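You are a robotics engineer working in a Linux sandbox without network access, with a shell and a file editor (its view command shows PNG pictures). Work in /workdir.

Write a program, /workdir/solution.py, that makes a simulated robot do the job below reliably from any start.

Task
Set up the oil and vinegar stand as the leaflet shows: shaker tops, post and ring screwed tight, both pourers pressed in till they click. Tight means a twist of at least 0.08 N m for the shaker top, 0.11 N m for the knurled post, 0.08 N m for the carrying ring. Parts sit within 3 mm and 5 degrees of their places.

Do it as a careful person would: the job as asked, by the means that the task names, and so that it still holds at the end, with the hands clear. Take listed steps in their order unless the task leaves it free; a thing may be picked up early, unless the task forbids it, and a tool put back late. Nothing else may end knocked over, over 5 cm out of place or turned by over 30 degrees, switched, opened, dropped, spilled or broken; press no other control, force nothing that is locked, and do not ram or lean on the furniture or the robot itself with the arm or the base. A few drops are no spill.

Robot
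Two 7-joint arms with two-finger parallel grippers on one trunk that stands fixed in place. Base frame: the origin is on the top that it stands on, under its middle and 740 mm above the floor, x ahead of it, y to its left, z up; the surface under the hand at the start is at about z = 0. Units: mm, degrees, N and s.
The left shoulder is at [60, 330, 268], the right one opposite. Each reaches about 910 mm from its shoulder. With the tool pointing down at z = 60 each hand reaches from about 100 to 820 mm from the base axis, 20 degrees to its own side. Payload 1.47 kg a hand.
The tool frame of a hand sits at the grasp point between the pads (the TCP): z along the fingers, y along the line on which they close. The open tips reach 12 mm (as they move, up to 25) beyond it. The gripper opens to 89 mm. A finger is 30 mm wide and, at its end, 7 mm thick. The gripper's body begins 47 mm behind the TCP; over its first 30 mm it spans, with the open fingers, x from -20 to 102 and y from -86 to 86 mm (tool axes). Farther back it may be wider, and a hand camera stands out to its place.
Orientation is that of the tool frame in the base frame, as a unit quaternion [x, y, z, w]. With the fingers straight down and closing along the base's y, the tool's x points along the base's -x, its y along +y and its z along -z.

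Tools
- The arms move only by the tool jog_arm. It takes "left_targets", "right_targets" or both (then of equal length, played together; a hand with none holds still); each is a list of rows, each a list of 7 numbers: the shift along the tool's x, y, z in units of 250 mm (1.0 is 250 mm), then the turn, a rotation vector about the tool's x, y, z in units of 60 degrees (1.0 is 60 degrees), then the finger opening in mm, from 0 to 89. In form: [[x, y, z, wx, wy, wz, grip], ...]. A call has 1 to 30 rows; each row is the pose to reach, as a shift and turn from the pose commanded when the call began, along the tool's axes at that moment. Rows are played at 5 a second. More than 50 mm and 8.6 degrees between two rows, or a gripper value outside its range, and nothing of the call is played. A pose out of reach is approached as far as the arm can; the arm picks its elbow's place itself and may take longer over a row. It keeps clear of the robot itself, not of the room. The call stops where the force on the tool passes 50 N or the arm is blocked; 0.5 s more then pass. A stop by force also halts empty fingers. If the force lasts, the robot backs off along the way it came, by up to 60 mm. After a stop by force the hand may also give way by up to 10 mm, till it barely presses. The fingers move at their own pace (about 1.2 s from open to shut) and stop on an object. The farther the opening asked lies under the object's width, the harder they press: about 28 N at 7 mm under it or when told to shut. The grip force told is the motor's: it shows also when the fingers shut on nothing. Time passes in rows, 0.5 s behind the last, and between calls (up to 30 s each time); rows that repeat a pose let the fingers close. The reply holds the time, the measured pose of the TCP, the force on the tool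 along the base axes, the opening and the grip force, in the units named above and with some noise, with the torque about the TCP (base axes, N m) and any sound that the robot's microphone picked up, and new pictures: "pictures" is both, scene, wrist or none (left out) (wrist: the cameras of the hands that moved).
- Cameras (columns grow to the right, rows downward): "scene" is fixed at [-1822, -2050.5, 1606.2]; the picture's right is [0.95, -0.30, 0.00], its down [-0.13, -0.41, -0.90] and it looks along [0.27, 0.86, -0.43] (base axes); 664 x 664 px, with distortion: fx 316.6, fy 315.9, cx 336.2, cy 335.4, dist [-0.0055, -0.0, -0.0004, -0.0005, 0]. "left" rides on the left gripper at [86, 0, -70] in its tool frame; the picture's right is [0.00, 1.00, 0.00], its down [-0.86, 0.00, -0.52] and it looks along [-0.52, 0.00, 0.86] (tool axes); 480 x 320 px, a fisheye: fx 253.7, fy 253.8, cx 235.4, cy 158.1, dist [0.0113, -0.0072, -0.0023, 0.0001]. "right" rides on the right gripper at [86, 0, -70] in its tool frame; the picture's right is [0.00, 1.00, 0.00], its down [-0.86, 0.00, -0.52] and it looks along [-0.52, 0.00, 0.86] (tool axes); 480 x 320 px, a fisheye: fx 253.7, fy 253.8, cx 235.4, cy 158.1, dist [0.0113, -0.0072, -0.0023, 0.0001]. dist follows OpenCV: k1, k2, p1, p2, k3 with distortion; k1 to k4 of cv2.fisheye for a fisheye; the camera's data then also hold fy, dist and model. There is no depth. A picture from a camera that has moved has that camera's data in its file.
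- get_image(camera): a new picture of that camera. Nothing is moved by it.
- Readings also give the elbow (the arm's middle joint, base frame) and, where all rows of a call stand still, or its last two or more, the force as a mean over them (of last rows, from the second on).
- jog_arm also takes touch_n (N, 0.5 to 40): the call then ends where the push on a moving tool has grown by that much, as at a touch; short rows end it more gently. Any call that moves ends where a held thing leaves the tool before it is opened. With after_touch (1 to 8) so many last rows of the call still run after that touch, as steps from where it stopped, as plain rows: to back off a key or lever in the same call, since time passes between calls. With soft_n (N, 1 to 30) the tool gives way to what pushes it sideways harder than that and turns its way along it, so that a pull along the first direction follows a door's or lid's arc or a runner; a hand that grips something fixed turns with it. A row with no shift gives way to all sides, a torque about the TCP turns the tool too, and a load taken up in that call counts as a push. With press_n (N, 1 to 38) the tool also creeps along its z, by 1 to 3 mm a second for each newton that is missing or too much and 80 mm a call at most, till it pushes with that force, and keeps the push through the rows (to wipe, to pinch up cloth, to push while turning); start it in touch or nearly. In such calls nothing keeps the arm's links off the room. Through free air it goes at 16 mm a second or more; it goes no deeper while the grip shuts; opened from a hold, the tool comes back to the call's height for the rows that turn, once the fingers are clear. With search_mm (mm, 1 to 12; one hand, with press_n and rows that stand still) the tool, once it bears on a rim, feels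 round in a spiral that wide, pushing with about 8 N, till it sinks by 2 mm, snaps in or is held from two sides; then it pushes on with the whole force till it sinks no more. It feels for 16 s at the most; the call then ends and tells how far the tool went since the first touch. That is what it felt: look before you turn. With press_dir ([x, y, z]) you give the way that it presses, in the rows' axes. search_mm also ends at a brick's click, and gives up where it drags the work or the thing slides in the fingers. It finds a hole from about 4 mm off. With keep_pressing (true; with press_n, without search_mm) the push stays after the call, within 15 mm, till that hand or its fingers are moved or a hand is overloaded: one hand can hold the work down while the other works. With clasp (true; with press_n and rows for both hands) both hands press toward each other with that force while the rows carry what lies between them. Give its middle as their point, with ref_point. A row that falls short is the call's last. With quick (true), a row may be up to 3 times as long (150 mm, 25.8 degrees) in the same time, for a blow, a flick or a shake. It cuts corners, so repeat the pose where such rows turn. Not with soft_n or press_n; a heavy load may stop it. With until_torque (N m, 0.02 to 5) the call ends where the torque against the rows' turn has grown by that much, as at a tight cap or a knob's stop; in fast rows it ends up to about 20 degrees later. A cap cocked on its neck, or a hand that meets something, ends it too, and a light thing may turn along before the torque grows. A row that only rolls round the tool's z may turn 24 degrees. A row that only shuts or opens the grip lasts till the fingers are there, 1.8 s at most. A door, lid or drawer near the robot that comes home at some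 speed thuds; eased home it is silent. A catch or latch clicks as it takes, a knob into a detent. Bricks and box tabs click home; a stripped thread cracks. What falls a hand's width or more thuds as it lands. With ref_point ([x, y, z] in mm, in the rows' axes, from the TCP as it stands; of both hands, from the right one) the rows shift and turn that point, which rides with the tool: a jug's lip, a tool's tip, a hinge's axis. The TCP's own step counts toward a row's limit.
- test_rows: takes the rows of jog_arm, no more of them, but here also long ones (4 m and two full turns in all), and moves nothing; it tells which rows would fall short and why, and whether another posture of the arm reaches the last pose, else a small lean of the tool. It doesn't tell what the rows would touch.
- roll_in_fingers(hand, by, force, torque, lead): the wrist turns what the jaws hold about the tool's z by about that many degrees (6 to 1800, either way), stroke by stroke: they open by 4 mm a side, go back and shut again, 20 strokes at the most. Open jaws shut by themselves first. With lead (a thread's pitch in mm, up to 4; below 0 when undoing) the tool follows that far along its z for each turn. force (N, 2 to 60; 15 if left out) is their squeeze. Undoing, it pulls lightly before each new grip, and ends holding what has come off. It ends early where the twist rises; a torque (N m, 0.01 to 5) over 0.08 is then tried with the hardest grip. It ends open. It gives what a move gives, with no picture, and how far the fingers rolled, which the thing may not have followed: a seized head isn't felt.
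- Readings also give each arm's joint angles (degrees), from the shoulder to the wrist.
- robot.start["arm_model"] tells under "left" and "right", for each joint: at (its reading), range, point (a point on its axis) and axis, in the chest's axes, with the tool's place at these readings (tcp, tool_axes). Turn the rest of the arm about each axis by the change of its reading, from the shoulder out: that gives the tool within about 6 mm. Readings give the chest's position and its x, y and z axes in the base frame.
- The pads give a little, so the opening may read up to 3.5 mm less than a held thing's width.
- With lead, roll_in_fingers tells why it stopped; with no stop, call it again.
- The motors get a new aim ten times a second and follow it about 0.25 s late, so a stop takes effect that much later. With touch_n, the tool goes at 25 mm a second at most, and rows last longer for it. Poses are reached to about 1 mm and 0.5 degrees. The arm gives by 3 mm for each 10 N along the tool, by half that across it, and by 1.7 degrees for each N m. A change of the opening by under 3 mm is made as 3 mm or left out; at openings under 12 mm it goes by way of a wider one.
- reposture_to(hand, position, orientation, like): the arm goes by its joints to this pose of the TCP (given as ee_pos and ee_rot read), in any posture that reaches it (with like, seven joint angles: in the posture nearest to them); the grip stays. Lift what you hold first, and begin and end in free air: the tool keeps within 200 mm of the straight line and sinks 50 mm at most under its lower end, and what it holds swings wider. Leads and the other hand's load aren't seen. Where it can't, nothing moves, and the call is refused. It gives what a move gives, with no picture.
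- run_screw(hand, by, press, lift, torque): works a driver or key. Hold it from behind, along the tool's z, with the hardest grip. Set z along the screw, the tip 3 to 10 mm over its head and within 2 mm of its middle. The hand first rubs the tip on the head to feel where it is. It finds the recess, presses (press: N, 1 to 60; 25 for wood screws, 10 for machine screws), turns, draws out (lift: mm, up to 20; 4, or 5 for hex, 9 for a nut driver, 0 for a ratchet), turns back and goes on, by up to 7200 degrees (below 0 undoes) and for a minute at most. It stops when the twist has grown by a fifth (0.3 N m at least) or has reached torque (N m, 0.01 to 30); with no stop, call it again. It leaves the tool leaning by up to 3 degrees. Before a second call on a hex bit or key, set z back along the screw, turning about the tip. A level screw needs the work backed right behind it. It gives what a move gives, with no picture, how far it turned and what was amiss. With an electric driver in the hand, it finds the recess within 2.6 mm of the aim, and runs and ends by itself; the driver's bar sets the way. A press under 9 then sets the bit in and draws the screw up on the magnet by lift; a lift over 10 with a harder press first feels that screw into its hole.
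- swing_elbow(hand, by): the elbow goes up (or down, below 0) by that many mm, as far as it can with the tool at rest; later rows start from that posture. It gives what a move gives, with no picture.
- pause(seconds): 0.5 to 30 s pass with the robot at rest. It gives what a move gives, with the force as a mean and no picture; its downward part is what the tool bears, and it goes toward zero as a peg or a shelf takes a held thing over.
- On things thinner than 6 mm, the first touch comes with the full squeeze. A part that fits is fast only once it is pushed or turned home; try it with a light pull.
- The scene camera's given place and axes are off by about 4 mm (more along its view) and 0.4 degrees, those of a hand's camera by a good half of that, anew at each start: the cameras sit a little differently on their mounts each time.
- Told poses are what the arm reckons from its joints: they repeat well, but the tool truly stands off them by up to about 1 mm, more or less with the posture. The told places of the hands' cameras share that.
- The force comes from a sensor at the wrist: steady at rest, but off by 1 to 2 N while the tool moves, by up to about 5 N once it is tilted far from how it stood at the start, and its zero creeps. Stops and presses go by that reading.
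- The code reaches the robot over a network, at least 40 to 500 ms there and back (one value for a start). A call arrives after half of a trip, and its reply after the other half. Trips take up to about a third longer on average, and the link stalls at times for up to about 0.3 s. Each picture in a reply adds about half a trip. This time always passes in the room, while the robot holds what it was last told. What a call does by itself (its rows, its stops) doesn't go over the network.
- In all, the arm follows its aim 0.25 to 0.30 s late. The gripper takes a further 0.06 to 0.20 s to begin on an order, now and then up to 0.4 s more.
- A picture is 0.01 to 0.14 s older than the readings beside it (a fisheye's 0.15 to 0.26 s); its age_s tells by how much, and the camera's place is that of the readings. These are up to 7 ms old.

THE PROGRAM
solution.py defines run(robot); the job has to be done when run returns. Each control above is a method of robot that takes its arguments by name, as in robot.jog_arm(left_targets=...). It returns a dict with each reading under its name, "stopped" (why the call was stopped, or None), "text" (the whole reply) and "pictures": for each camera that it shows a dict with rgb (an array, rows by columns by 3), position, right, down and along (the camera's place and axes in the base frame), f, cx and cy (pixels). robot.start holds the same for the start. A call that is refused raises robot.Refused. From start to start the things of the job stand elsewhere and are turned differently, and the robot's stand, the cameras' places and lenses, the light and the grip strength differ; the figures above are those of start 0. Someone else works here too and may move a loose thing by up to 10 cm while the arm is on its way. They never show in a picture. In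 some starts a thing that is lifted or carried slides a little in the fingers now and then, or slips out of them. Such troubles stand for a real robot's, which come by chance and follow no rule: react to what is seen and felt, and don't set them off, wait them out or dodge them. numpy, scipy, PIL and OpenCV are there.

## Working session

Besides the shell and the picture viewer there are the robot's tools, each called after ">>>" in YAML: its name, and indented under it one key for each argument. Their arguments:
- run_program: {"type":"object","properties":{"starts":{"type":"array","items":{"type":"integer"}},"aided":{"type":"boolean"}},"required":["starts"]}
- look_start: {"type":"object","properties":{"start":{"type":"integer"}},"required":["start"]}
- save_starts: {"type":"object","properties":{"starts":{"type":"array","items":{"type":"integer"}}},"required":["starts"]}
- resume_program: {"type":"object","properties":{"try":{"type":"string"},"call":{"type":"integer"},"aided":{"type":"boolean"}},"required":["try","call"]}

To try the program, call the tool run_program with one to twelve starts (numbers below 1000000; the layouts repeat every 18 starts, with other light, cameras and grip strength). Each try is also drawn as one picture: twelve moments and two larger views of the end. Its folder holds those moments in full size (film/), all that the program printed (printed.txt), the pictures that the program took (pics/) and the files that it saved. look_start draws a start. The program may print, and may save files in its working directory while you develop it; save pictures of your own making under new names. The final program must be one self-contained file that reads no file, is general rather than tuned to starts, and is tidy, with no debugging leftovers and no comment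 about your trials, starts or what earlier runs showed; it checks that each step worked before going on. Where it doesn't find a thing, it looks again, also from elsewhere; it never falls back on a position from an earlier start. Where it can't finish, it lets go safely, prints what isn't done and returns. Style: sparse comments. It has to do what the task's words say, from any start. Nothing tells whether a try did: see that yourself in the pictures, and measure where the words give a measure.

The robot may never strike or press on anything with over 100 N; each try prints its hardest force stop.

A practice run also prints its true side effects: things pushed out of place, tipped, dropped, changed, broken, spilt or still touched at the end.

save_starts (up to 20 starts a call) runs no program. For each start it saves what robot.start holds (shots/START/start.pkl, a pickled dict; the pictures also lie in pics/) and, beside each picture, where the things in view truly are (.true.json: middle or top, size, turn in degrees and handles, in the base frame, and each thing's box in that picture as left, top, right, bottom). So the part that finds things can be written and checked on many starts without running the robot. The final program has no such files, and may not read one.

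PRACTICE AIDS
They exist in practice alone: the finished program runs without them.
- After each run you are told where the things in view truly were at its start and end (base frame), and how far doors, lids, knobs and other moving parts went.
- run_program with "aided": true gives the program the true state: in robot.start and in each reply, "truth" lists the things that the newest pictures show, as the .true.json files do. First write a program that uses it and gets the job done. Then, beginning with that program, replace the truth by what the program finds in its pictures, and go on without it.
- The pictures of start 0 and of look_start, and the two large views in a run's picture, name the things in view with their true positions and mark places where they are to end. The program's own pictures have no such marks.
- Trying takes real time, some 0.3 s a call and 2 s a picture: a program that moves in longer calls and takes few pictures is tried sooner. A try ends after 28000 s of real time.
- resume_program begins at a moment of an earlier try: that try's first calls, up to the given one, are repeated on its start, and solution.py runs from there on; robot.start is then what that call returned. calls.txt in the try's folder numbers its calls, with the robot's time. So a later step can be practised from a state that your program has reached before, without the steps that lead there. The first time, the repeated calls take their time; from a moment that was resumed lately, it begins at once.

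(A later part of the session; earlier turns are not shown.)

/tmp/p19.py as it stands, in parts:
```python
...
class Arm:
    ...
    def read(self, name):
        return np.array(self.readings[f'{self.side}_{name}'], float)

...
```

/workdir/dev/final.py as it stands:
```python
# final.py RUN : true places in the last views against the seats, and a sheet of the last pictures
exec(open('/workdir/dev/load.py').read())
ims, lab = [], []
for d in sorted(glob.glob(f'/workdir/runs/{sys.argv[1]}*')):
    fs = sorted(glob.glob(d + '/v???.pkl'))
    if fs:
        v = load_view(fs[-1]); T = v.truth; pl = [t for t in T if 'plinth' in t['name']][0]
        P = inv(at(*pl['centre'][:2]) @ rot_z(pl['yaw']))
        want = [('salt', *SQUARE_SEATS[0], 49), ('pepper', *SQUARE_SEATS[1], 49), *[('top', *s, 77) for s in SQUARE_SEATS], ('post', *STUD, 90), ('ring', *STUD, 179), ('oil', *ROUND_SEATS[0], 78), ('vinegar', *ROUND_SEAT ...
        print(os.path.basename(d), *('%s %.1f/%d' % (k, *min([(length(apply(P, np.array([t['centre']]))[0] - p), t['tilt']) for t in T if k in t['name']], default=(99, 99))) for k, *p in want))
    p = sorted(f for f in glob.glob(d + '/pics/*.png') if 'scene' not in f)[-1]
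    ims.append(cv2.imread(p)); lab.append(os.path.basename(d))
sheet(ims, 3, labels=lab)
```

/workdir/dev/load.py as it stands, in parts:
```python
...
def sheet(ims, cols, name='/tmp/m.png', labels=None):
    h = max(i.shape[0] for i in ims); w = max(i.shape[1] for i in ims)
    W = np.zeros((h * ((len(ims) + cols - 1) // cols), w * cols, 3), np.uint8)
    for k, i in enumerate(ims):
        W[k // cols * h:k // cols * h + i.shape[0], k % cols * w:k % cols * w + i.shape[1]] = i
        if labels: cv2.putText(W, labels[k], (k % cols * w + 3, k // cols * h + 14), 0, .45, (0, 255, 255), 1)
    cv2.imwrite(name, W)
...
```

View /tmp/f111.png

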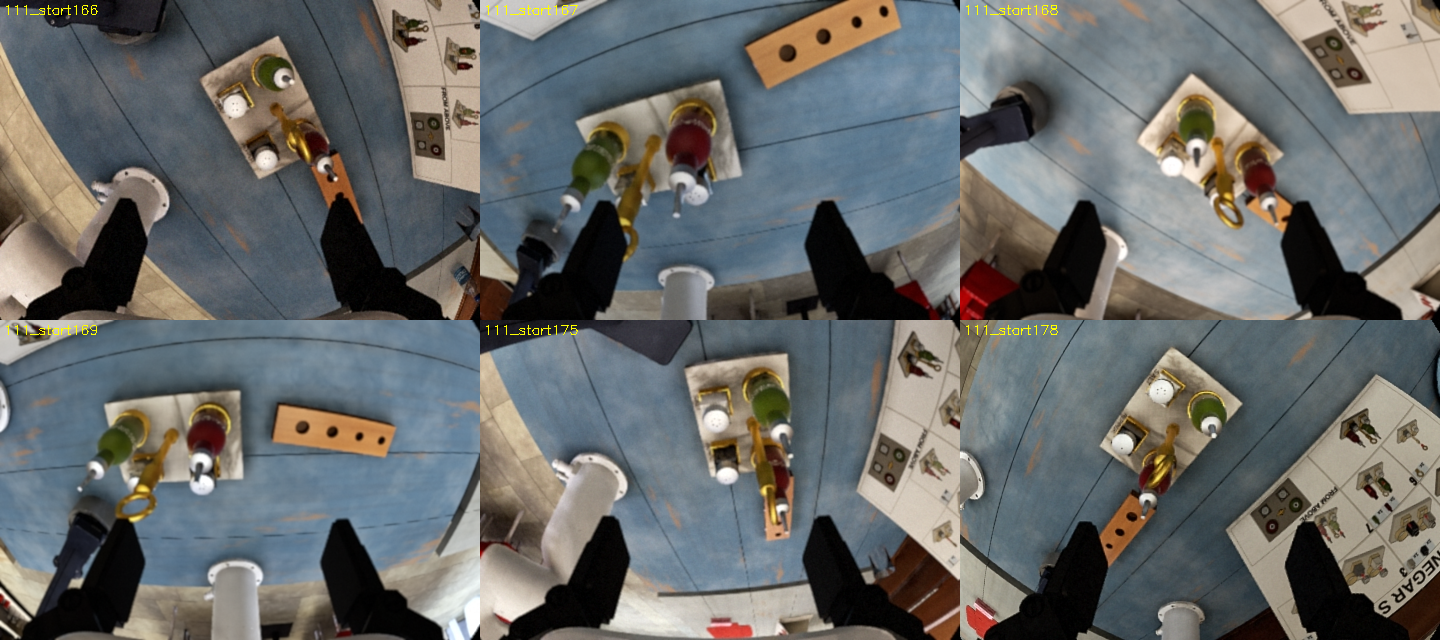

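View /tmp/m.png

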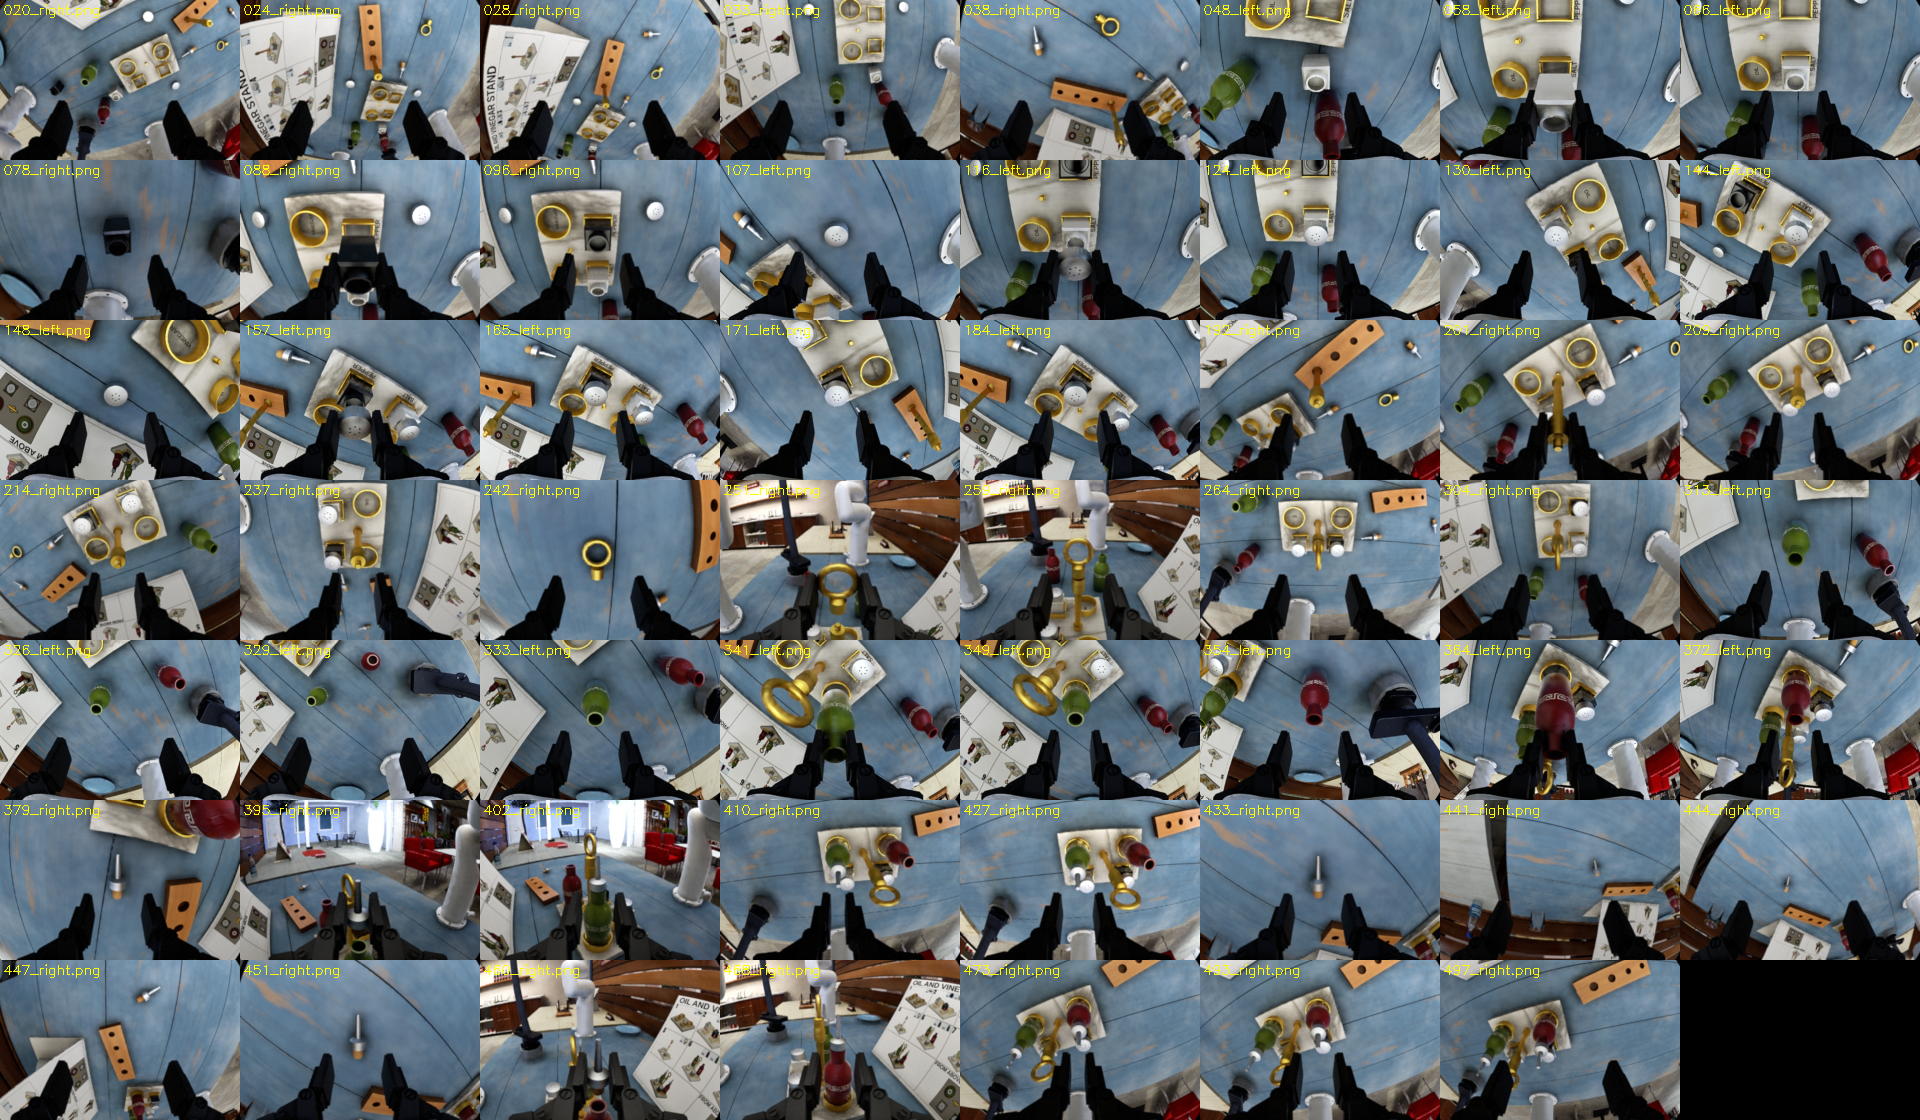

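>>> run_program:
  starts: [170,171,172,173,179,182]

```text
start 170: the program ran to its end; ended at 662 s after 387 calls; force stops 0; side effects: none; picture: runs/112_start170/film.png
truly, at the start (base frame, mm): salt shaker middle [199.0, 226.0, 29.0], turned 98.0 degrees; pepper shaker middle [171.0, -161.0, 29.0], turned 32.0 degrees; oil bottle middle [77.0, -105.0, 58.0], turned -68.0 degrees; vinegar bottle middle [101.0, 138.0, 58.0], turned 40.0 degrees; shaker top middle [394.0, 13.0, 9.0], turned -156.0 degrees; shaker top middle [544.0, -281.0, 9.0], turned -104.0 degrees; knurled post middle [415.0, -117.0, 75.0], turned -45.0 degrees; carrying ring middle [333.0, -223.0, 7.0], turned -67.0 degrees; pourer middle [485.0, -94.0, 11.0], turned -42.0 degrees; pourer middle [416.0, -201.0, 11.0], turned -37.0 degrees; fittings block middle [457.0, -159.0, 10.0], turned -45.0 degrees; leaflet middle [545.0, 126.0, 133.0], turned -58.0 degrees; marble plinth middle [251.0, -32.0, 20.0], turned -45.0 degrees
truly, at the end (base frame, mm): salt shaker middle [194.0, -25.0, 49.0], turned 136.0 degrees; pepper shaker middle [258.0, -89.0, 49.0], turned 46.0 degrees; oil bottle middle [231.0, 30.0, 78.0], turned 40.0 degrees; vinegar bottle middle [314.0, -51.0, 78.0], turned 114.0 degrees; shaker top middle [258.0, -89.0, 77.0], turned 67.0 degrees; shaker top middle [194.0, -25.0, 77.0], turned 89.0 degrees; knurled post middle [260.0, -23.0, 90.0], turned 5.0 degrees; carrying ring middle [260.0, -23.0, 179.0], turned -45.0 degrees; pourer middle [231.0, 30.0, 151.0], turned 57.0 degrees; pourer middle [314.0, -51.0, 151.0], turned -15.0 degrees; leaflet middle [545.0, 126.0, 133.0], turned -58.0 degrees
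The stand is set up.

start 171: the program ran to its end; ended at 782 s after 454 calls; force stops 0; side effects: none; picture: runs/112_start171/film.png
truly, at the start (base frame, mm): salt shaker middle [285.0, 72.0, 29.0], turned -176.0 degrees; pepper shaker middle [263.0, -248.0, 29.0], turned -161.0 degrees; oil bottle middle [78.0, 80.0, 58.0], turned -126.0 degrees; vinegar bottle middle [439.0, -7.0, 58.0], turned 26.0 degrees; shaker top middle [185.0, -172.0, 9.0], turned -144.0 degrees; shaker top middle [481.0, -475.0, 9.0], turned 1.0 degrees; knurled post middle [509.0, -219.0, 75.0], turned -45.0 degrees; carrying ring middle [413.0, -378.0, 7.0], turned -17.0 degrees; pourer middle [575.0, -449.0, 11.0], turned -42.0 degrees; leaflet middle [532.0, 175.0, 133.0], turned -55.0 degrees; fittings block middle [552.0, -262.0, 10.0], turned -45.0 degrees; marble plinth middle [357.0, -138.0, 20.0], turned -45.0 degrees
truly, at the end (base frame, mm): salt shaker middle [300.0, -131.0, 49.0], turned 137.0 degrees; pepper shaker middle [363.0, -195.0, 49.0], turned -135.0 degrees; oil bottle middle [337.0, -76.0, 78.0], turned -86.0 degrees; vinegar bottle middle [420.0, -157.0, 78.0], turned 17.0 degrees; shaker top middle [363.0, -195.0, 77.0], turned 36.0 degrees; shaker top middle [300.0, -131.0, 77.0], turned -59.0 degrees; knurled post middle [366.0, -129.0, 90.0], turned -53.0 degrees; carrying ring middle [366.0, -129.0, 179.0], turned -46.0 degrees; pourer middle [420.0, -157.0, 151.0], turned -40.0 degrees; pourer middle [337.0, -76.0, 151.0], turned 1.0 degrees; leaflet middle [532.0, 175.0, 133.0], turned -55.0 degrees
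stopped in row 5 (left hand): the held thing left the tool; the commanded pose is now the measured one
stopped in row 5 (right hand): the held thing left the tool; the commanded pose is now the measured one
stopped (right hand): the held thing left the tool; the commanded pose is now the measured one
The stand is set up.

start 172: the program ran to its end; ended at 638 s after 408 calls; force stops 0; side effects: none; picture: runs/112_start172/film.png
truly, at the start (base frame, mm): salt shaker middle [380.0, 238.0, 29.0], turned 57.0 degrees; pepper shaker middle [378.0, 175.0, 29.0], turned -9.0 degrees; oil bottle middle [182.0, 106.0, 58.0], turned -152.0 degrees; vinegar bottle middle [455.0, -25.0, 58.0], turned -63.0 degrees; shaker top middle [183.0, -311.0, 9.0], turned -91.0 degrees; shaker top middle [386.0, -230.0, 9.0], turned 155.0 degrees; knurled post middle [290.0, -259.0, 75.0], turned -86.0 degrees; carrying ring middle [160.0, -128.0, 7.0], turned -135.0 degrees; pourer middle [491.0, -430.0, 11.0], turned 135.0 degrees; pourer middle [438.0, -123.0, 11.0], turned -177.0 degrees; fittings block middle [294.0, -319.0, 10.0], turned -86.0 degrees; leaflet middle [620.0, -136.0, 133.0], turned -93.0 degrees; marble plinth middle [305.0, -50.0, 20.0], turned -90.0 degrees; water glass middle [695.0, -570.0, 45.0], turned -65.0 degrees
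truly, at the end (base frame, mm): salt shaker middle [269.0, -5.0, 49.0], turned -1.0 degrees; pepper shaker middle [269.0, -95.0, 49.0], turned -91.0 degrees; oil bottle middle [336.0, 7.0, 78.0], turned -130.0 degrees; vinegar bottle middle [335.0, -107.0, 78.0], turned 176.0 degrees; shaker top middle [269.0, -5.0, 77.0], turned 112.0 degrees; shaker top middle [269.0, -95.0, 77.0], turned 31.0 degrees; knurled post middle [317.0, -50.0, 90.0], turned -63.0 degrees; carrying ring middle [317.0, -50.0, 179.0], turned -88.0 degrees; pourer middle [335.0, -107.0, 151.0], turned -61.0 degrees; pourer middle [336.0, 7.0, 151.0], turned 29.0 degrees
The stand is set up.

start 173: the program ran to its end; ended at 696 s after 414 calls; force stops 0; side effects: none; picture: runs/112_start173/film.png
truly, at the start (base frame, mm): salt shaker middle [127.0, 136.0, 29.0], turned 157.0 degrees; pepper shaker middle [72.0, 63.0, 29.0], turned -20.0 degrees; oil bottle middle [79.0, -131.0, 58.0], turned 11.0 degrees; vinegar bottle middle [159.0, 243.0, 58.0], turned 97.0 degrees; shaker top middle [523.0, -286.0, 9.0], turned 39.0 degrees; shaker top middle [282.0, -245.0, 9.0], turned -124.0 degrees; knurled post middle [403.0, -113.0, 75.0], turned -45.0 degrees; carrying ring middle [182.0, -162.0, 7.0], turned 18.0 degrees; pourer middle [393.0, -319.0, 11.0], turned -139.0 degrees; pourer middle [317.0, 66.0, 11.0], turned -91.0 degrees; leaflet middle [541.0, 104.0, 133.0], turned -43.0 degrees; fittings block middle [446.0, -155.0, 10.0], turned -45.0 degrees; marble plinth middle [251.0, -32.0, 20.0], turned -45.0 degrees
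truly, at the end (base frame, mm): salt shaker middle [194.0, -25.0, 49.0], turned 134.0 degrees; pepper shaker middle [257.0, -89.0, 49.0], turned -47.0 degrees; oil bottle middle [232.0, 31.0, 78.0], turned 40.0 degrees; vinegar bottle middle [313.0, -51.0, 78.0], turned 109.0 degrees; shaker top middle [257.0, -89.0, 77.0], turned -112.0 degrees; shaker top middle [194.0, -25.0, 77.0], turned 96.0 degrees; knurled post middle [260.0, -23.0, 90.0], turned -1.0 degrees; carrying ring middle [260.0, -23.0, 179.0], turned -46.0 degrees; pourer middle [313.0, -51.0, 151.0], turned -9.0 degrees; pourer middle [232.0, 31.0, 151.0], turned -147.0 degrees
stopped in row 5 (right hand): the held thing left the tool; the commanded pose is now the measured one
The stand is set up.

start 179: the program ran to its end; ended at 676 s after 406 calls; force stops 0; side effects: none; picture: runs/112_start179/film.png
truly, at the start (base frame, mm): salt shaker middle [143.0, -167.0, 29.0], turned -116.0 degrees; pepper shaker middle [358.0, 21.0, 29.0], turned -27.0 degrees; oil bottle middle [387.0, -48.0, 58.0], turned -53.0 degrees; vinegar bottle middle [126.0, 42.0, 58.0], turned 34.0 degrees; shaker top middle [544.0, -220.0, 9.0], turned -61.0 degrees; shaker top middle [451.0, -133.0, 9.0], turned 172.0 degrees; knurled post middle [438.0, -219.0, 75.0], turned -45.0 degrees; carrying ring middle [569.0, -425.0, 7.0], turned -87.0 degrees; pourer middle [314.0, -351.0, 11.0], turned -97.0 degrees; pourer middle [425.0, -392.0, 11.0], turned 118.0 degrees; fittings block middle [481.0, -262.0, 10.0], turned -45.0 degrees; leaflet middle [468.0, 128.0, 133.0], turned -48.0 degrees; marble plinth middle [286.0, -138.0, 20.0], turned -45.0 degrees; water glass middle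 [930.0, -230.0, 45.0], turned -20.0 degrees
truly, at the end (base frame, mm): salt shaker middle [229.0, -131.0, 49.0], turned -136.0 degrees; pepper shaker middle [293.0, -195.0, 49.0], turned -45.0 degrees; oil bottle middle [266.0, -76.0, 78.0], turned -91.0 degrees; vinegar bottle middle [349.0, -157.0, 78.0], turned 104.0 degrees; shaker top middle [229.0, -131.0, 77.0], turned 42.0 degrees; shaker top middle [293.0, -195.0, 77.0], turned -29.0 degrees; knurled post middle [295.0, -129.0, 90.0], turned -81.0 degrees; carrying ring middle [295.0, -129.0, 179.0], turned -45.0 degrees; pourer middle [266.0, -76.0, 151.0], turned 139.0 degrees; pourer middle [349.0, -157.0, 151.0], turned -28.0 degrees; leaflet middle [468.0, 128.0, 133.0], turned -48.0 degrees
The stand is set up.

start 182: the program ran to its end; ended at 656 s after 432 calls; force stops 0; side effects: none; picture: runs/112_start182/film.png
truly, at the start (base frame, mm): salt shaker middle [464.0, -151.0, 29.0], turned -47.0 degrees; pepper shaker middle [757.0, 67.0, 29.0], turned -20.0 degrees; oil bottle middle [603.0, 94.0, 58.0], turned 79.0 degrees; vinegar bottle middle [772.0, -163.0, 58.0], turned 92.0 degrees; shaker top middle [320.0, 112.0, 9.0], turned 26.0 degrees; knurled post middle [267.0, -93.0, 75.0], turned -172.0 degrees; carrying ring middle [488.0, 142.0, 7.0], turned 97.0 degrees; pourer middle [287.0, -6.0, 11.0], turned 161.0 degrees; pourer middle [232.0, 11.0, 11.0], turned 95.0 degrees; leaflet middle [516.0, -364.0, 133.0], turned -178.0 degrees; marble plinth middle [450.0, -5.0, 20.0], turned -180.0 degrees; fittings block middle [208.0, -101.0, 10.0], turned -172.0 degrees
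truly, at the end (base frame, mm): salt shaker middle [495.0, 31.0, 49.0], turned -1.0 degrees; pepper shaker middle [405.0, 31.0, 49.0], turned -92.0 degrees; oil bottle middle [508.0, -36.0, 78.0], turned 78.0 degrees; vinegar bottle middle [392.0, -35.0, 78.0], turned 92.0 degrees; shaker top middle [495.0, 31.0, 77.0], turned -113.0 degrees; shaker top middle [405.0, 31.0, 77.0], turned 75.0 degrees; knurled post middle [450.0, -17.0, 90.0], turned -142.0 degrees; carrying ring middle [450.0, -17.0, 179.0], turned 2.0 degrees; pourer middle [508.0, -36.0, 151.0], turned 45.0 degrees; pourer middle [392.0, -35.0, 151.0], turned -163.0 degrees; leaflet middle [516.0, -364.0, 133.0], turned -178.0 degrees
stopped (right hand): the held thing left the tool; the commanded pose is now the measured one
The stand is set up.
```

>>> run_program:
  starts: [183,184,185,186,187,188]

```text
start 183: the program ran to its end; ended at 613 s after 399 calls; force stops 0; side effects: none; picture: runs/113_start183/film.png
truly, at the start (base frame, mm): salt shaker middle [440.0, -34.0, 29.0], turned 135.0 degrees; pepper shaker middle [413.0, 78.0, 29.0], turned 157.0 degrees; oil bottle middle [339.0, 270.0, 58.0], turned 158.0 degrees; vinegar bottle middle [395.0, 381.0, 58.0], turned -55.0 degrees; shaker top middle [126.0, -165.0, 9.0], turned -25.0 degrees; shaker top middle [212.0, -271.0, 9.0], turned -120.0 degrees; knurled post middle [358.0, -142.0, 75.0], turned -94.0 degrees; carrying ring middle [172.0, -12.0, 7.0], turned 73.0 degrees; pourer middle [542.0, -191.0, 11.0], turned -102.0 degrees; pourer middle [210.0, -130.0, 11.0], turned 128.0 degrees; marble plinth middle [305.0, 50.0, 20.0], turned -90.0 degrees; leaflet middle [636.0, 133.0,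 133.0], turned -92.0 degrees; fittings block middle [353.0, -202.0, 10.0], turned -94.0 degrees
truly, at the end (base frame, mm): salt shaker middle [269.0, 94.0, 49.0], turned -179.0 degrees; pepper shaker middle [269.0, 5.0, 49.0], turned 178.0 degrees; oil bottle middle [335.0, 107.0, 78.0], turned -110.0 degrees; vinegar bottle middle [336.0, -8.0, 78.0], turned -143.0 degrees; shaker top middle [269.0, 5.0, 77.0], turned 155.0 degrees; shaker top middle [269.0, 94.0, 77.0], turned 35.0 degrees; knurled post middle [317.0, 50.0, 90.0], turned -77.0 degrees; carrying ring middle [317.0, 50.0, 179.0], turned 92.0 degrees; pourer middle [336.0, -8.0, 151.0], turned -29.0 degrees; pourer middle [335.0, 107.0, 151.0], turned 62.0 degrees
The stand is set up.

start 184: the program ran to its end; ended at 789 s after 395 calls; force stops 0; side effects: none; picture: runs/113_start184/film.png
truly, at the start (base frame, mm): salt shaker middle [126.0, -180.0, 29.0], turned -56.0 degrees; pepper shaker middle [248.0, 88.0, 29.0], turned 19.0 degrees; oil bottle middle [264.0, 231.0, 58.0], turned -8.0 degrees; vinegar bottle middle [118.0, 135.0, 58.0], turned -6.0 degrees; shaker top middle [123.0, 3.0, 9.0], turned 1.0 degrees; shaker top middle [512.0, -113.0, 9.0], turned 52.0 degrees; knurled post middle [403.0, -184.0, 75.0], turned -45.0 degrees; carrying ring middle [378.0, -11.0, 7.0], turned 94.0 degrees; pourer middle [368.0, -299.0, 11.0], turned -77.0 degrees; pourer middle [624.0, -311.0, 11.0], turned -46.0 degrees; leaflet middle [550.0, 81.0, 133.0], turned -50.0 degrees; fittings block middle [446.0, -226.0, 10.0], turned -45.0 degrees; marble plinth middle [251.0, -102.0, 20.0], turned -45.0 degrees
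truly, at the end (base frame, mm): salt shaker middle [194.0, -96.0, 49.0], turned -44.0 degrees; pepper shaker middle [258.0, -160.0, 49.0], turned 46.0 degrees; oil bottle middle [232.0, -39.0, 78.0], turned -176.0 degrees; vinegar bottle middle [313.0, -122.0, 78.0], turned 40.0 degrees; shaker top middle [258.0, -160.0, 77.0], turned -161.0 degrees; shaker top middle [194.0, -96.0, 77.0], turned 171.0 degrees; knurled post middle [260.0, -94.0, 90.0], turned -74.0 degrees; carrying ring middle [260.0, -94.0, 179.0], turned -43.0 degrees; pourer middle [232.0, -39.0, 151.0], turned 17.0 degrees
The stand is set up.

start 185: the program ran to its end; ended at 801 s after 440 calls; force stops 0; side effects: none; picture: runs/113_start185/film.png
truly, at the start (base frame, mm): salt shaker middle [232.0, -69.0, 29.0], turned 56.0 degrees; pepper shaker middle [184.0, 147.0, 29.0], turned -42.0 degrees; oil bottle middle [300.0, 33.0, 58.0], turned 63.0 degrees; vinegar bottle middle [164.0, -44.0, 58.0], turned 142.0 degrees; shaker top middle [504.0, -87.0, 9.0], turned 79.0 degrees; shaker top middle [315.0, -281.0, 9.0], turned -86.0 degrees; knurled post middle [546.0, -206.0, 75.0], turned -29.0 degrees; carrying ring middle [537.0, -409.0, 7.0], turned -136.0 degrees; pourer middle [449.0, -266.0, 11.0], turned -35.0 degrees; pourer middle [683.0, -408.0, 11.0], turned 81.0 degrees; leaflet middle [626.0, 13.0, 133.0], turned -44.0 degrees; marble plinth middle [357.0, -138.0, 20.0], turned -45.0 degrees; fittings block middle [599.0, -235.0, 10.0], turned -29.0 degrees
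truly, at the end (base frame, mm): salt shaker middle [300.0, -131.0, 49.0], turned 45.0 degrees; pepper shaker middle [364.0, -195.0, 49.0], turned -136.0 degrees; oil bottle middle [338.0, -76.0, 78.0], turned 26.0 degrees; vinegar bottle middle [420.0, -157.0, 78.0], turned -153.0 degrees; shaker top middle [364.0, -195.0, 77.0], turned -77.0 degrees; shaker top middle [300.0, -131.0, 77.0], turned 127.0 degrees; knurled post middle [366.0, -129.0, 90.0], turned -28.0 degrees; carrying ring middle [366.0, -129.0, 179.0], turned 136.0 degrees; pourer middle [338.0, -76.0, 151.0], turned 91.0 degrees; pourer middle [420.0, -157.0, 151.0], turned -36.0 degrees
the salt shaker is not where it was
the shaker top is not where it was
The stand is set up.

start 186: the program ran to its end; ended at 799 s after 468 calls; force stops 0; side effects: none; picture: runs/113_start186/film.png
truly, at the start (base frame, mm): salt shaker middle [97.0, -135.0, 29.0], turned -69.0 degrees; pepper shaker middle [227.0, 134.0, 29.0], turned 38.0 degrees; oil bottle middle [145.0, 26.0, 58.0], turned 18.0 degrees; vinegar bottle middle [372.0, 33.0, 58.0], turned -17.0 degrees; shaker top middle [200.0, -208.0, 9.0], turned -53.0 degrees; shaker top middle [525.0, -121.0, 9.0], turned -27.0 degrees; knurled post middle [427.0, -236.0, 75.0], turned -44.0 degrees; carrying ring middle [371.0, -319.0, 7.0], turned 155.0 degrees; pourer middle [605.0, -236.0, 11.0], turned 30.0 degrees; pourer middle [670.0, -324.0, 11.0], turned 146.0 degrees; marble plinth middle [322.0, -102.0, 20.0], turned -45.0 degrees; leaflet middle [497.0, 158.0, 133.0], turned -48.0 degrees; fittings block middle [470.0, -278.0, 10.0], turned -44.0 degrees
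truly, at the end (base frame, mm): salt shaker middle [264.0, -96.0, 49.0], turned 45.0 degrees; pepper shaker middle [328.0, -160.0, 49.0], turned 44.0 degrees; oil bottle middle [302.0, -39.0, 78.0], turned 68.0 degrees; vinegar bottle middle [384.0, -122.0, 78.0], turned 12.0 degrees; shaker top middle [264.0, -96.0, 77.0], turned 125.0 degrees; shaker top middle [328.0, -160.0, 77.0], turned 155.0 degrees; knurled post middle [330.0, -94.0, 90.0], turned -60.0 degrees; carrying ring middle [330.0, -94.0, 179.0], turned -44.0 degrees; pourer middle [384.0, -122.0, 151.0], turned -25.0 degrees; leaflet middle [497.0, 158.0, 133.0], turned -48.0 degrees
stopped (left hand): the held thing left the tool; the commanded pose is now the measured one
reposture_to was refused: it found no way there; nothing moved
The stand is set up.

start 187: the program ran to its end; ended at 692 s after 449 calls; force stops 0; side effects: none; picture: runs/113_start187/film.png
truly, at the start (base frame, mm): salt shaker middle [92.0, -86.0, 29.0], turned 29.0 degrees; pepper shaker middle [277.0, 121.0, 29.0], turned 132.0 degrees; oil bottle middle [386.0, 30.0, 58.0], turned -44.0 degrees; vinegar bottle middle [52.0, 106.0, 58.0], turned 43.0 degrees; shaker top middle [139.0, -131.0, 9.0], turned 121.0 degrees; shaker top middle [184.0, -194.0, 9.0], turned 24.0 degrees; knurled post middle [394.0, -156.0, 75.0], turned -54.0 degrees; carrying ring middle [527.0, -49.0, 7.0], turned -97.0 degrees; pourer middle [268.0, -263.0, 11.0], turned -170.0 degrees; pourer middle [442.0, -14.0, 11.0], turned -48.0 degrees; fittings block middle [430.0, -204.0, 10.0], turned -54.0 degrees; leaflet middle [383.0, 239.0, 133.0], turned -42.0 degrees; marble plinth middle [251.0, -32.0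, 20.0], turned -45.0 degrees; water glass middle [894.0, -124.0, 45.0], turned -20.0 degrees
truly, at the end (base frame, mm): salt shaker middle [194.0, -25.0, 49.0], turned 46.0 degrees; pepper shaker middle [258.0, -89.0, 49.0], turned 136.0 degrees; oil bottle middle [231.0, 31.0, 78.0], turned 40.0 degrees; vinegar bottle middle [313.0, -52.0, 78.0], turned -9.0 degrees; shaker top middle [194.0, -25.0, 77.0], turned -42.0 degrees; shaker top middle [258.0, -89.0, 77.0], turned -156.0 degrees; knurled post middle [260.0, -23.0, 90.0], turned -69.0 degrees; carrying ring middle [260.0, -23.0, 179.0], turned -44.0 degrees; pourer middle [313.0, -52.0, 151.0], turned 3.0 degrees; pourer middle [231.0, 31.0, 151.0], turned -3.0 degrees; leaflet middle [383.0, 239.0, 133.0], turned -42.0 degrees
the shaker top is not where it was
stopped in row 5 (left hand): the held thing left the tool; the commanded pose is now the measured one
The stand is set up.

start 188: the program ran to its end; ended at 1017 s after 621 calls; force stops 0; side effects: none; picture: runs/113_start188/film.png
truly, at the start (base frame, mm): salt shaker middle [199.0, 226.0, 29.0], turned 98.0 degrees; pepper shaker middle [171.0, -161.0, 29.0], turned 32.0 degrees; vinegar bottle middle [101.0, 138.0, 58.0], turned 40.0 degrees; shaker top middle [394.0, 13.0, 9.0], turned -156.0 degrees; shaker top middle [544.0, -281.0, 9.0], turned -104.0 degrees; knurled post middle [415.0, -117.0, 75.0], turned -45.0 degrees; carrying ring middle [333.0, -223.0, 7.0], turned -67.0 degrees; pourer middle [485.0, -94.0, 11.0], turned -42.0 degrees; pourer middle [416.0, -201.0, 11.0], turned -37.0 degrees; leaflet middle [545.0, 126.0, 133.0], turned -58.0 degrees; fittings block middle [457.0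, -159.0, 10.0], turned -45.0 degrees; marble plinth middle [251.0, -32.0, 20.0], turned -45.0 degrees
truly, at the end (base frame, mm): salt shaker middle [194.0, -25.0, 49.0], turned 134.0 degrees; pepper shaker middle [258.0, -89.0, 49.0], turned 136.0 degrees; oil bottle middle [232.0, 31.0, 78.0], turned 45.0 degrees; vinegar bottle middle [313.0, -51.0, 78.0], turned 97.0 degrees; shaker top middle [258.0, -89.0, 77.0], turned 57.0 degrees; shaker top middle [194.0, -25.0, 77.0], turned -165.0 degrees; knurled post middle [260.0, -23.0, 90.0], turned -18.0 degrees; carrying ring middle [260.0, -23.0, 179.0], turned -43.0 degrees; pourer middle [232.0, 31.0, 151.0], turned 0.0 degrees; pourer middle [314.0, -51.0, 151.0], turned -16.0 degrees; leaflet middle [545.0, 126.0, 133.0], turned -58.0 degrees
the pepper shaker is not where it was
no way to take hold of the pepper shaker where it lay
the pepper shaker is not where it was
no way to take hold of the pepper shaker where it lay
the pepper shaker is not where it was
the pepper shaker is not where it was
the pepper shaker is not where it was
no way to take hold of the pepper shaker where it lay
no way to take hold of the pepper shaker where it lay
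no way to take hold of the pepper shaker where it lay
stopped (left hand): the arm was blocked (hand on the other arm); the commanded pose is now the measured one
out of reach
The stand is set up.
```

```bash
cd /workdir && ls runs/113_start188/pics/*.png | wc -l && python - <<'EOF'
exec(open('/workdir/dev/load.py').read())
fs = sorted(f for f in glob.glob('/workdir/runs/113_start188/pics/*.png') if 'scene' not in f)[2:66]
sheet([cv2.resize(cv2.imread(p), (240, 160), interpolation=cv2.INTER_AREA) for p in fs], 8, labels=[os.path.basename(p) for p in fs])
fs = sorted(f for f in glob.glob('/workdir/runs/113_start185/pics/*.png') if 'scene' not in f)[2:26]
sheet([cv2.resize(cv2.imread(p), (240, 160), interpolation=cv2.INTER_AREA) for p in fs], 8, '/tmp/m2.png', labels=[os.path.basename(p) for p in fs])
EOF
```

```text
82
```

View /tmp/m.png

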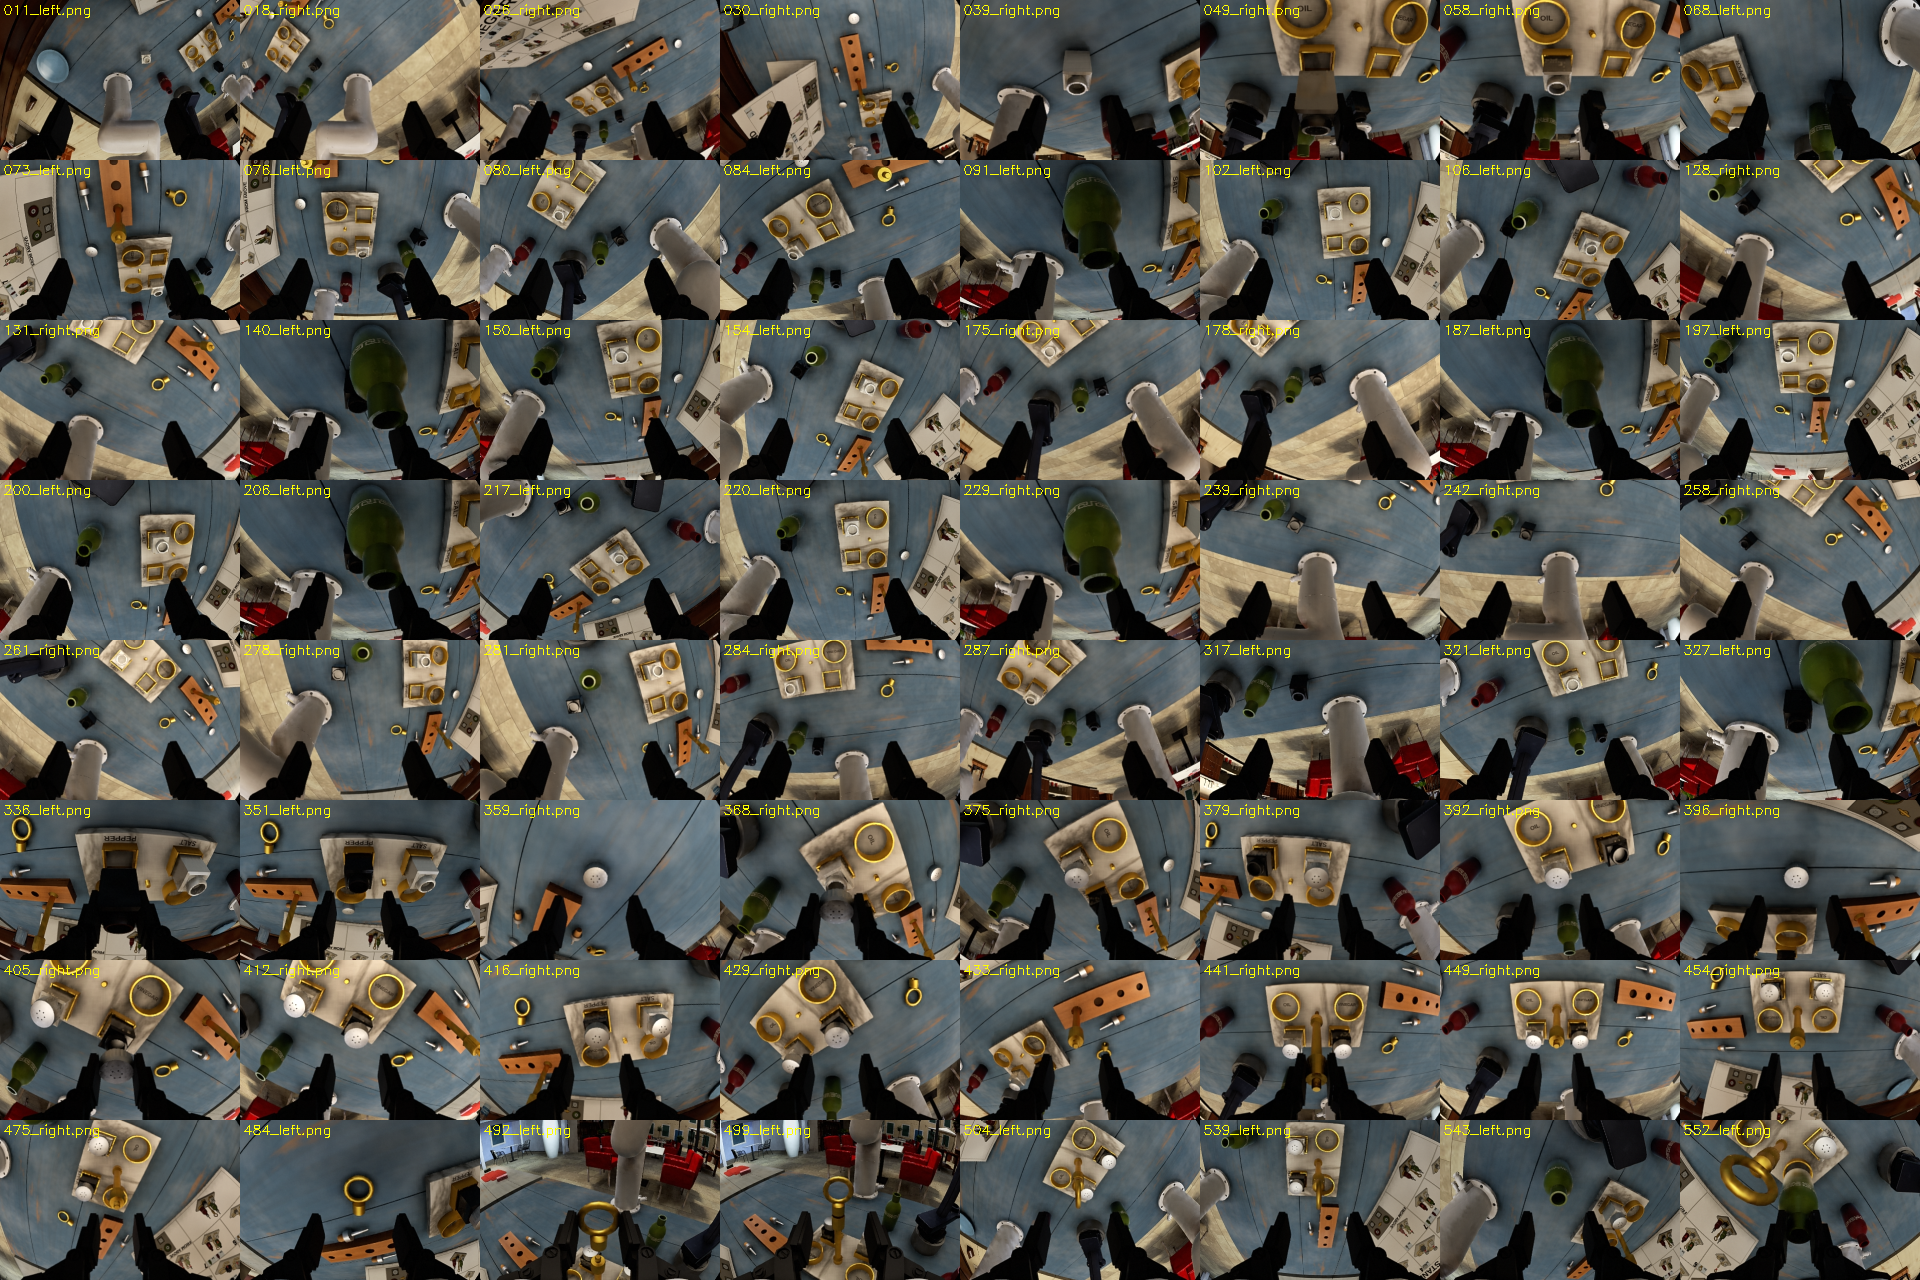

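View /tmp/m2.png

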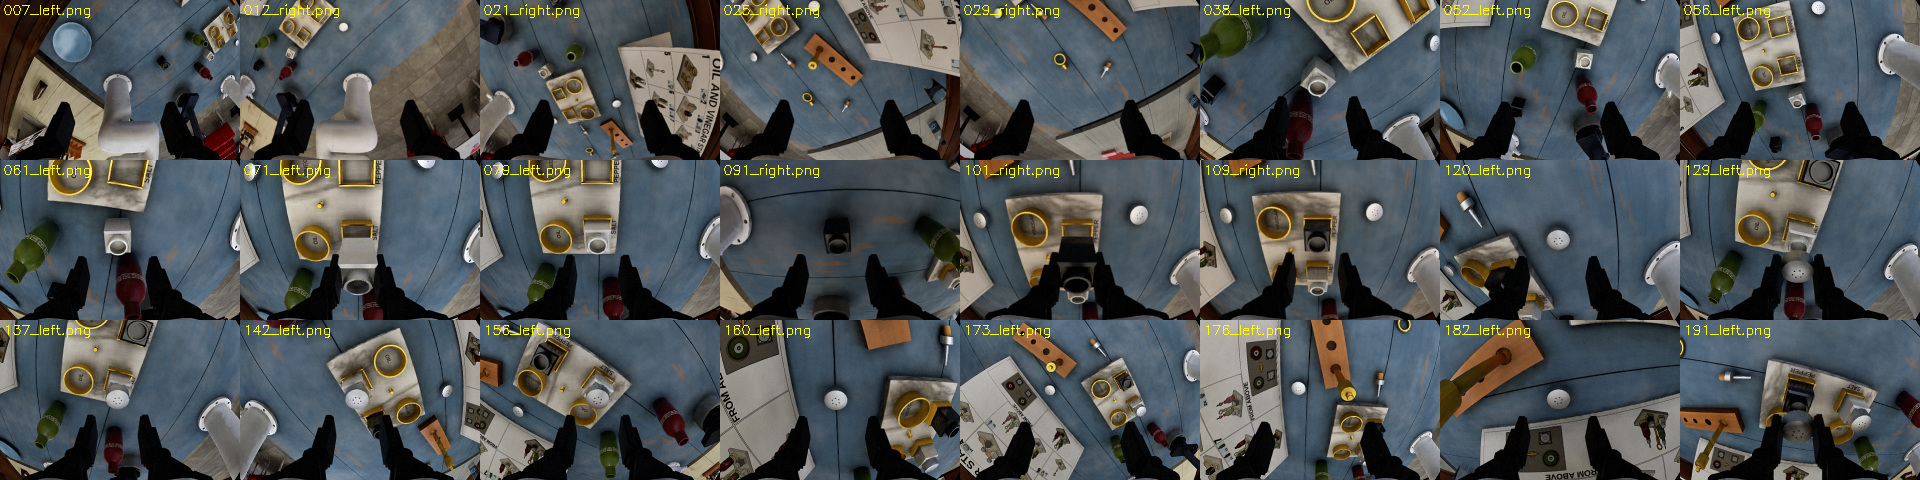

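```bash
cd /workdir && sed -n '/^def fit/,$p' src/d_view.py; grep -n get_image runs/113_start188/calls.txt | awk -F: 'NR>=7 && NR<=14 || NR>=36 && NR<=40 {printf "%d:%s ", NR, $1}'; echo; a=$(grep -n get_image runs/113_start188/calls.txt | awk -F: 'NR==37{print $1}'); sed -n "$a,+30p" runs/113_start188/calls.txt | sed 's/ s / /; s/jog_arm/j/; s/reposture_to/rep/' | tr '\n' ';'
```

```text
def fit(thing, views, sigma, pivot=None, others=()):
    """Moves the thing, by shifts and turns of about sigma in the pivot's axes, till its edges meet the pictures'.
    Returns the share of its visible edges that found one, or NaN if it is out of sight."""
    pivot = at(*thing.middle) if pivot is None else pivot
    start, sigma, move = inv(pivot) @ thing.pose, np.array(sigma, float), np.zeros(6)

    def posed(moves):
        return pivot @ frame(moves[..., :3] * sigma[:3], moves[..., 3:] * sigma[3:]) @ start

    def measure(reach):
        slopes, contrasts = [], []
        for view, edges in seen:
            uv, normals, contrast = view.across_edges(thing.pose, edges, reach)
            shifted = view.project(apply(posed(move + .01 * np.eye(6)), edges[:, :3]))
            slopes.append(np.sum((shifted - uv) * normals, -1).T / .01)
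            contrasts.append(contrast)
        return np.vstack(slopes), np.vstack(contrasts)

    for spread in (1.1, .3):
        seen = [(view, edges) for view in views if len(edges := view.visible_edges(thing, others))]
        if sum(len(edges) for _, edges in seen) < 12:
            return np.nan
        slopes, contrast = measure(40)
        some = RNG.permutation(len(slopes))[:350]
        slopes, contrast = slopes[some] * spread, contrast[some] / (contrast[some] + 20)
        scale, best = np.sqrt(np.mean(np.sum(slopes ** 2, 1))), np.zeros((1, 6))
        for share in (1, .35, .12):
            blur = np.clip(.5 * share * scale, 1, 5)
            score = cv2.GaussianBlur(contrast, (0, 1), blur) - .7 * cv2.GaussianBlur(contrast, (0, 1), 3 * blur + 4)
            trials = np.vstack([best, best[RNG.integers(len(best), size=1200)] + share * RNG.normal(size=(1200, 6))])
            columns = np.clip(np.rint(2 * trials @ slopes.T + 80).astype(int), 0, 160)
            merit = score[np.arange(len(slopes)), columns].mean(1) - .001 * np.sum((move + spread * trials) ** 2, 1)
            best = trials[np.argsort(-merit)[:10]]
        move = move + spread * best[0]
        thing.pose = posed(move)
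    for _ in range(4):
        slopes, contrast = measure(3)
        offset, strength = nearest_edge(contrast)
        weight = strength / (strength + 15) / (1 + (offset / .6) ** 2) ** 2
        weighted = slopes.T * weight
        # A shift of all edges outward or inward may be blur, so it tells little of the distance.
        weighted -= np.outer(weighted.sum(1), weight) / (weight.sum() + SWELL ** -2)
        move = move + np.linalg.solve(weighted @ slopes + np.eye(6), weighted @ offset - move)
        thing.pose = posed(move)
    inner = np.vstack([edges for _, edges in seen])[:, 9] == INNER
    return np.average((np.abs(offset) < 1) & (strength > 7), weights=np.where(inner, .3, 1))


7:46 8:54 9:58 10:61 11:64 12:67 13:73 14:82 36:244 37:247 38:275 39:278 40:284 
247 396.7 get_image;248 403.7 j;249 406.1 rep;250 407.7 rep;251 409.2 rep;252 411.4 rep;253 412.8 rep;254 414.0 rep;255 417.7 j;256 419.2 j;257 422.9 j;258 425.5 j;259 427.2 pause;260 428.5 j;261 429.5 j;262 431.2 pause;263 433.3 j;264 434.1 rep;265 435.7 pause;266 436.8 j;267 438.5 pause;268 439.4 j;269 441.0 pause;270 442.1 j;271 443.8 pause;272 445.5 rep;273 446.7 rep;274 447.8 pause;275 448.0 get_image;276 449.9 rep;277 451.1 pause;
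```

```bash
cd /workdir && cmp solution.py dev/solution_v21.py && echo same && python dev/final.py 113 && wc -l solution.py && grep -n "open(\|imwrite\|pickle\|truth" solution.py | head
```

```text
same
1934 solution.py
```

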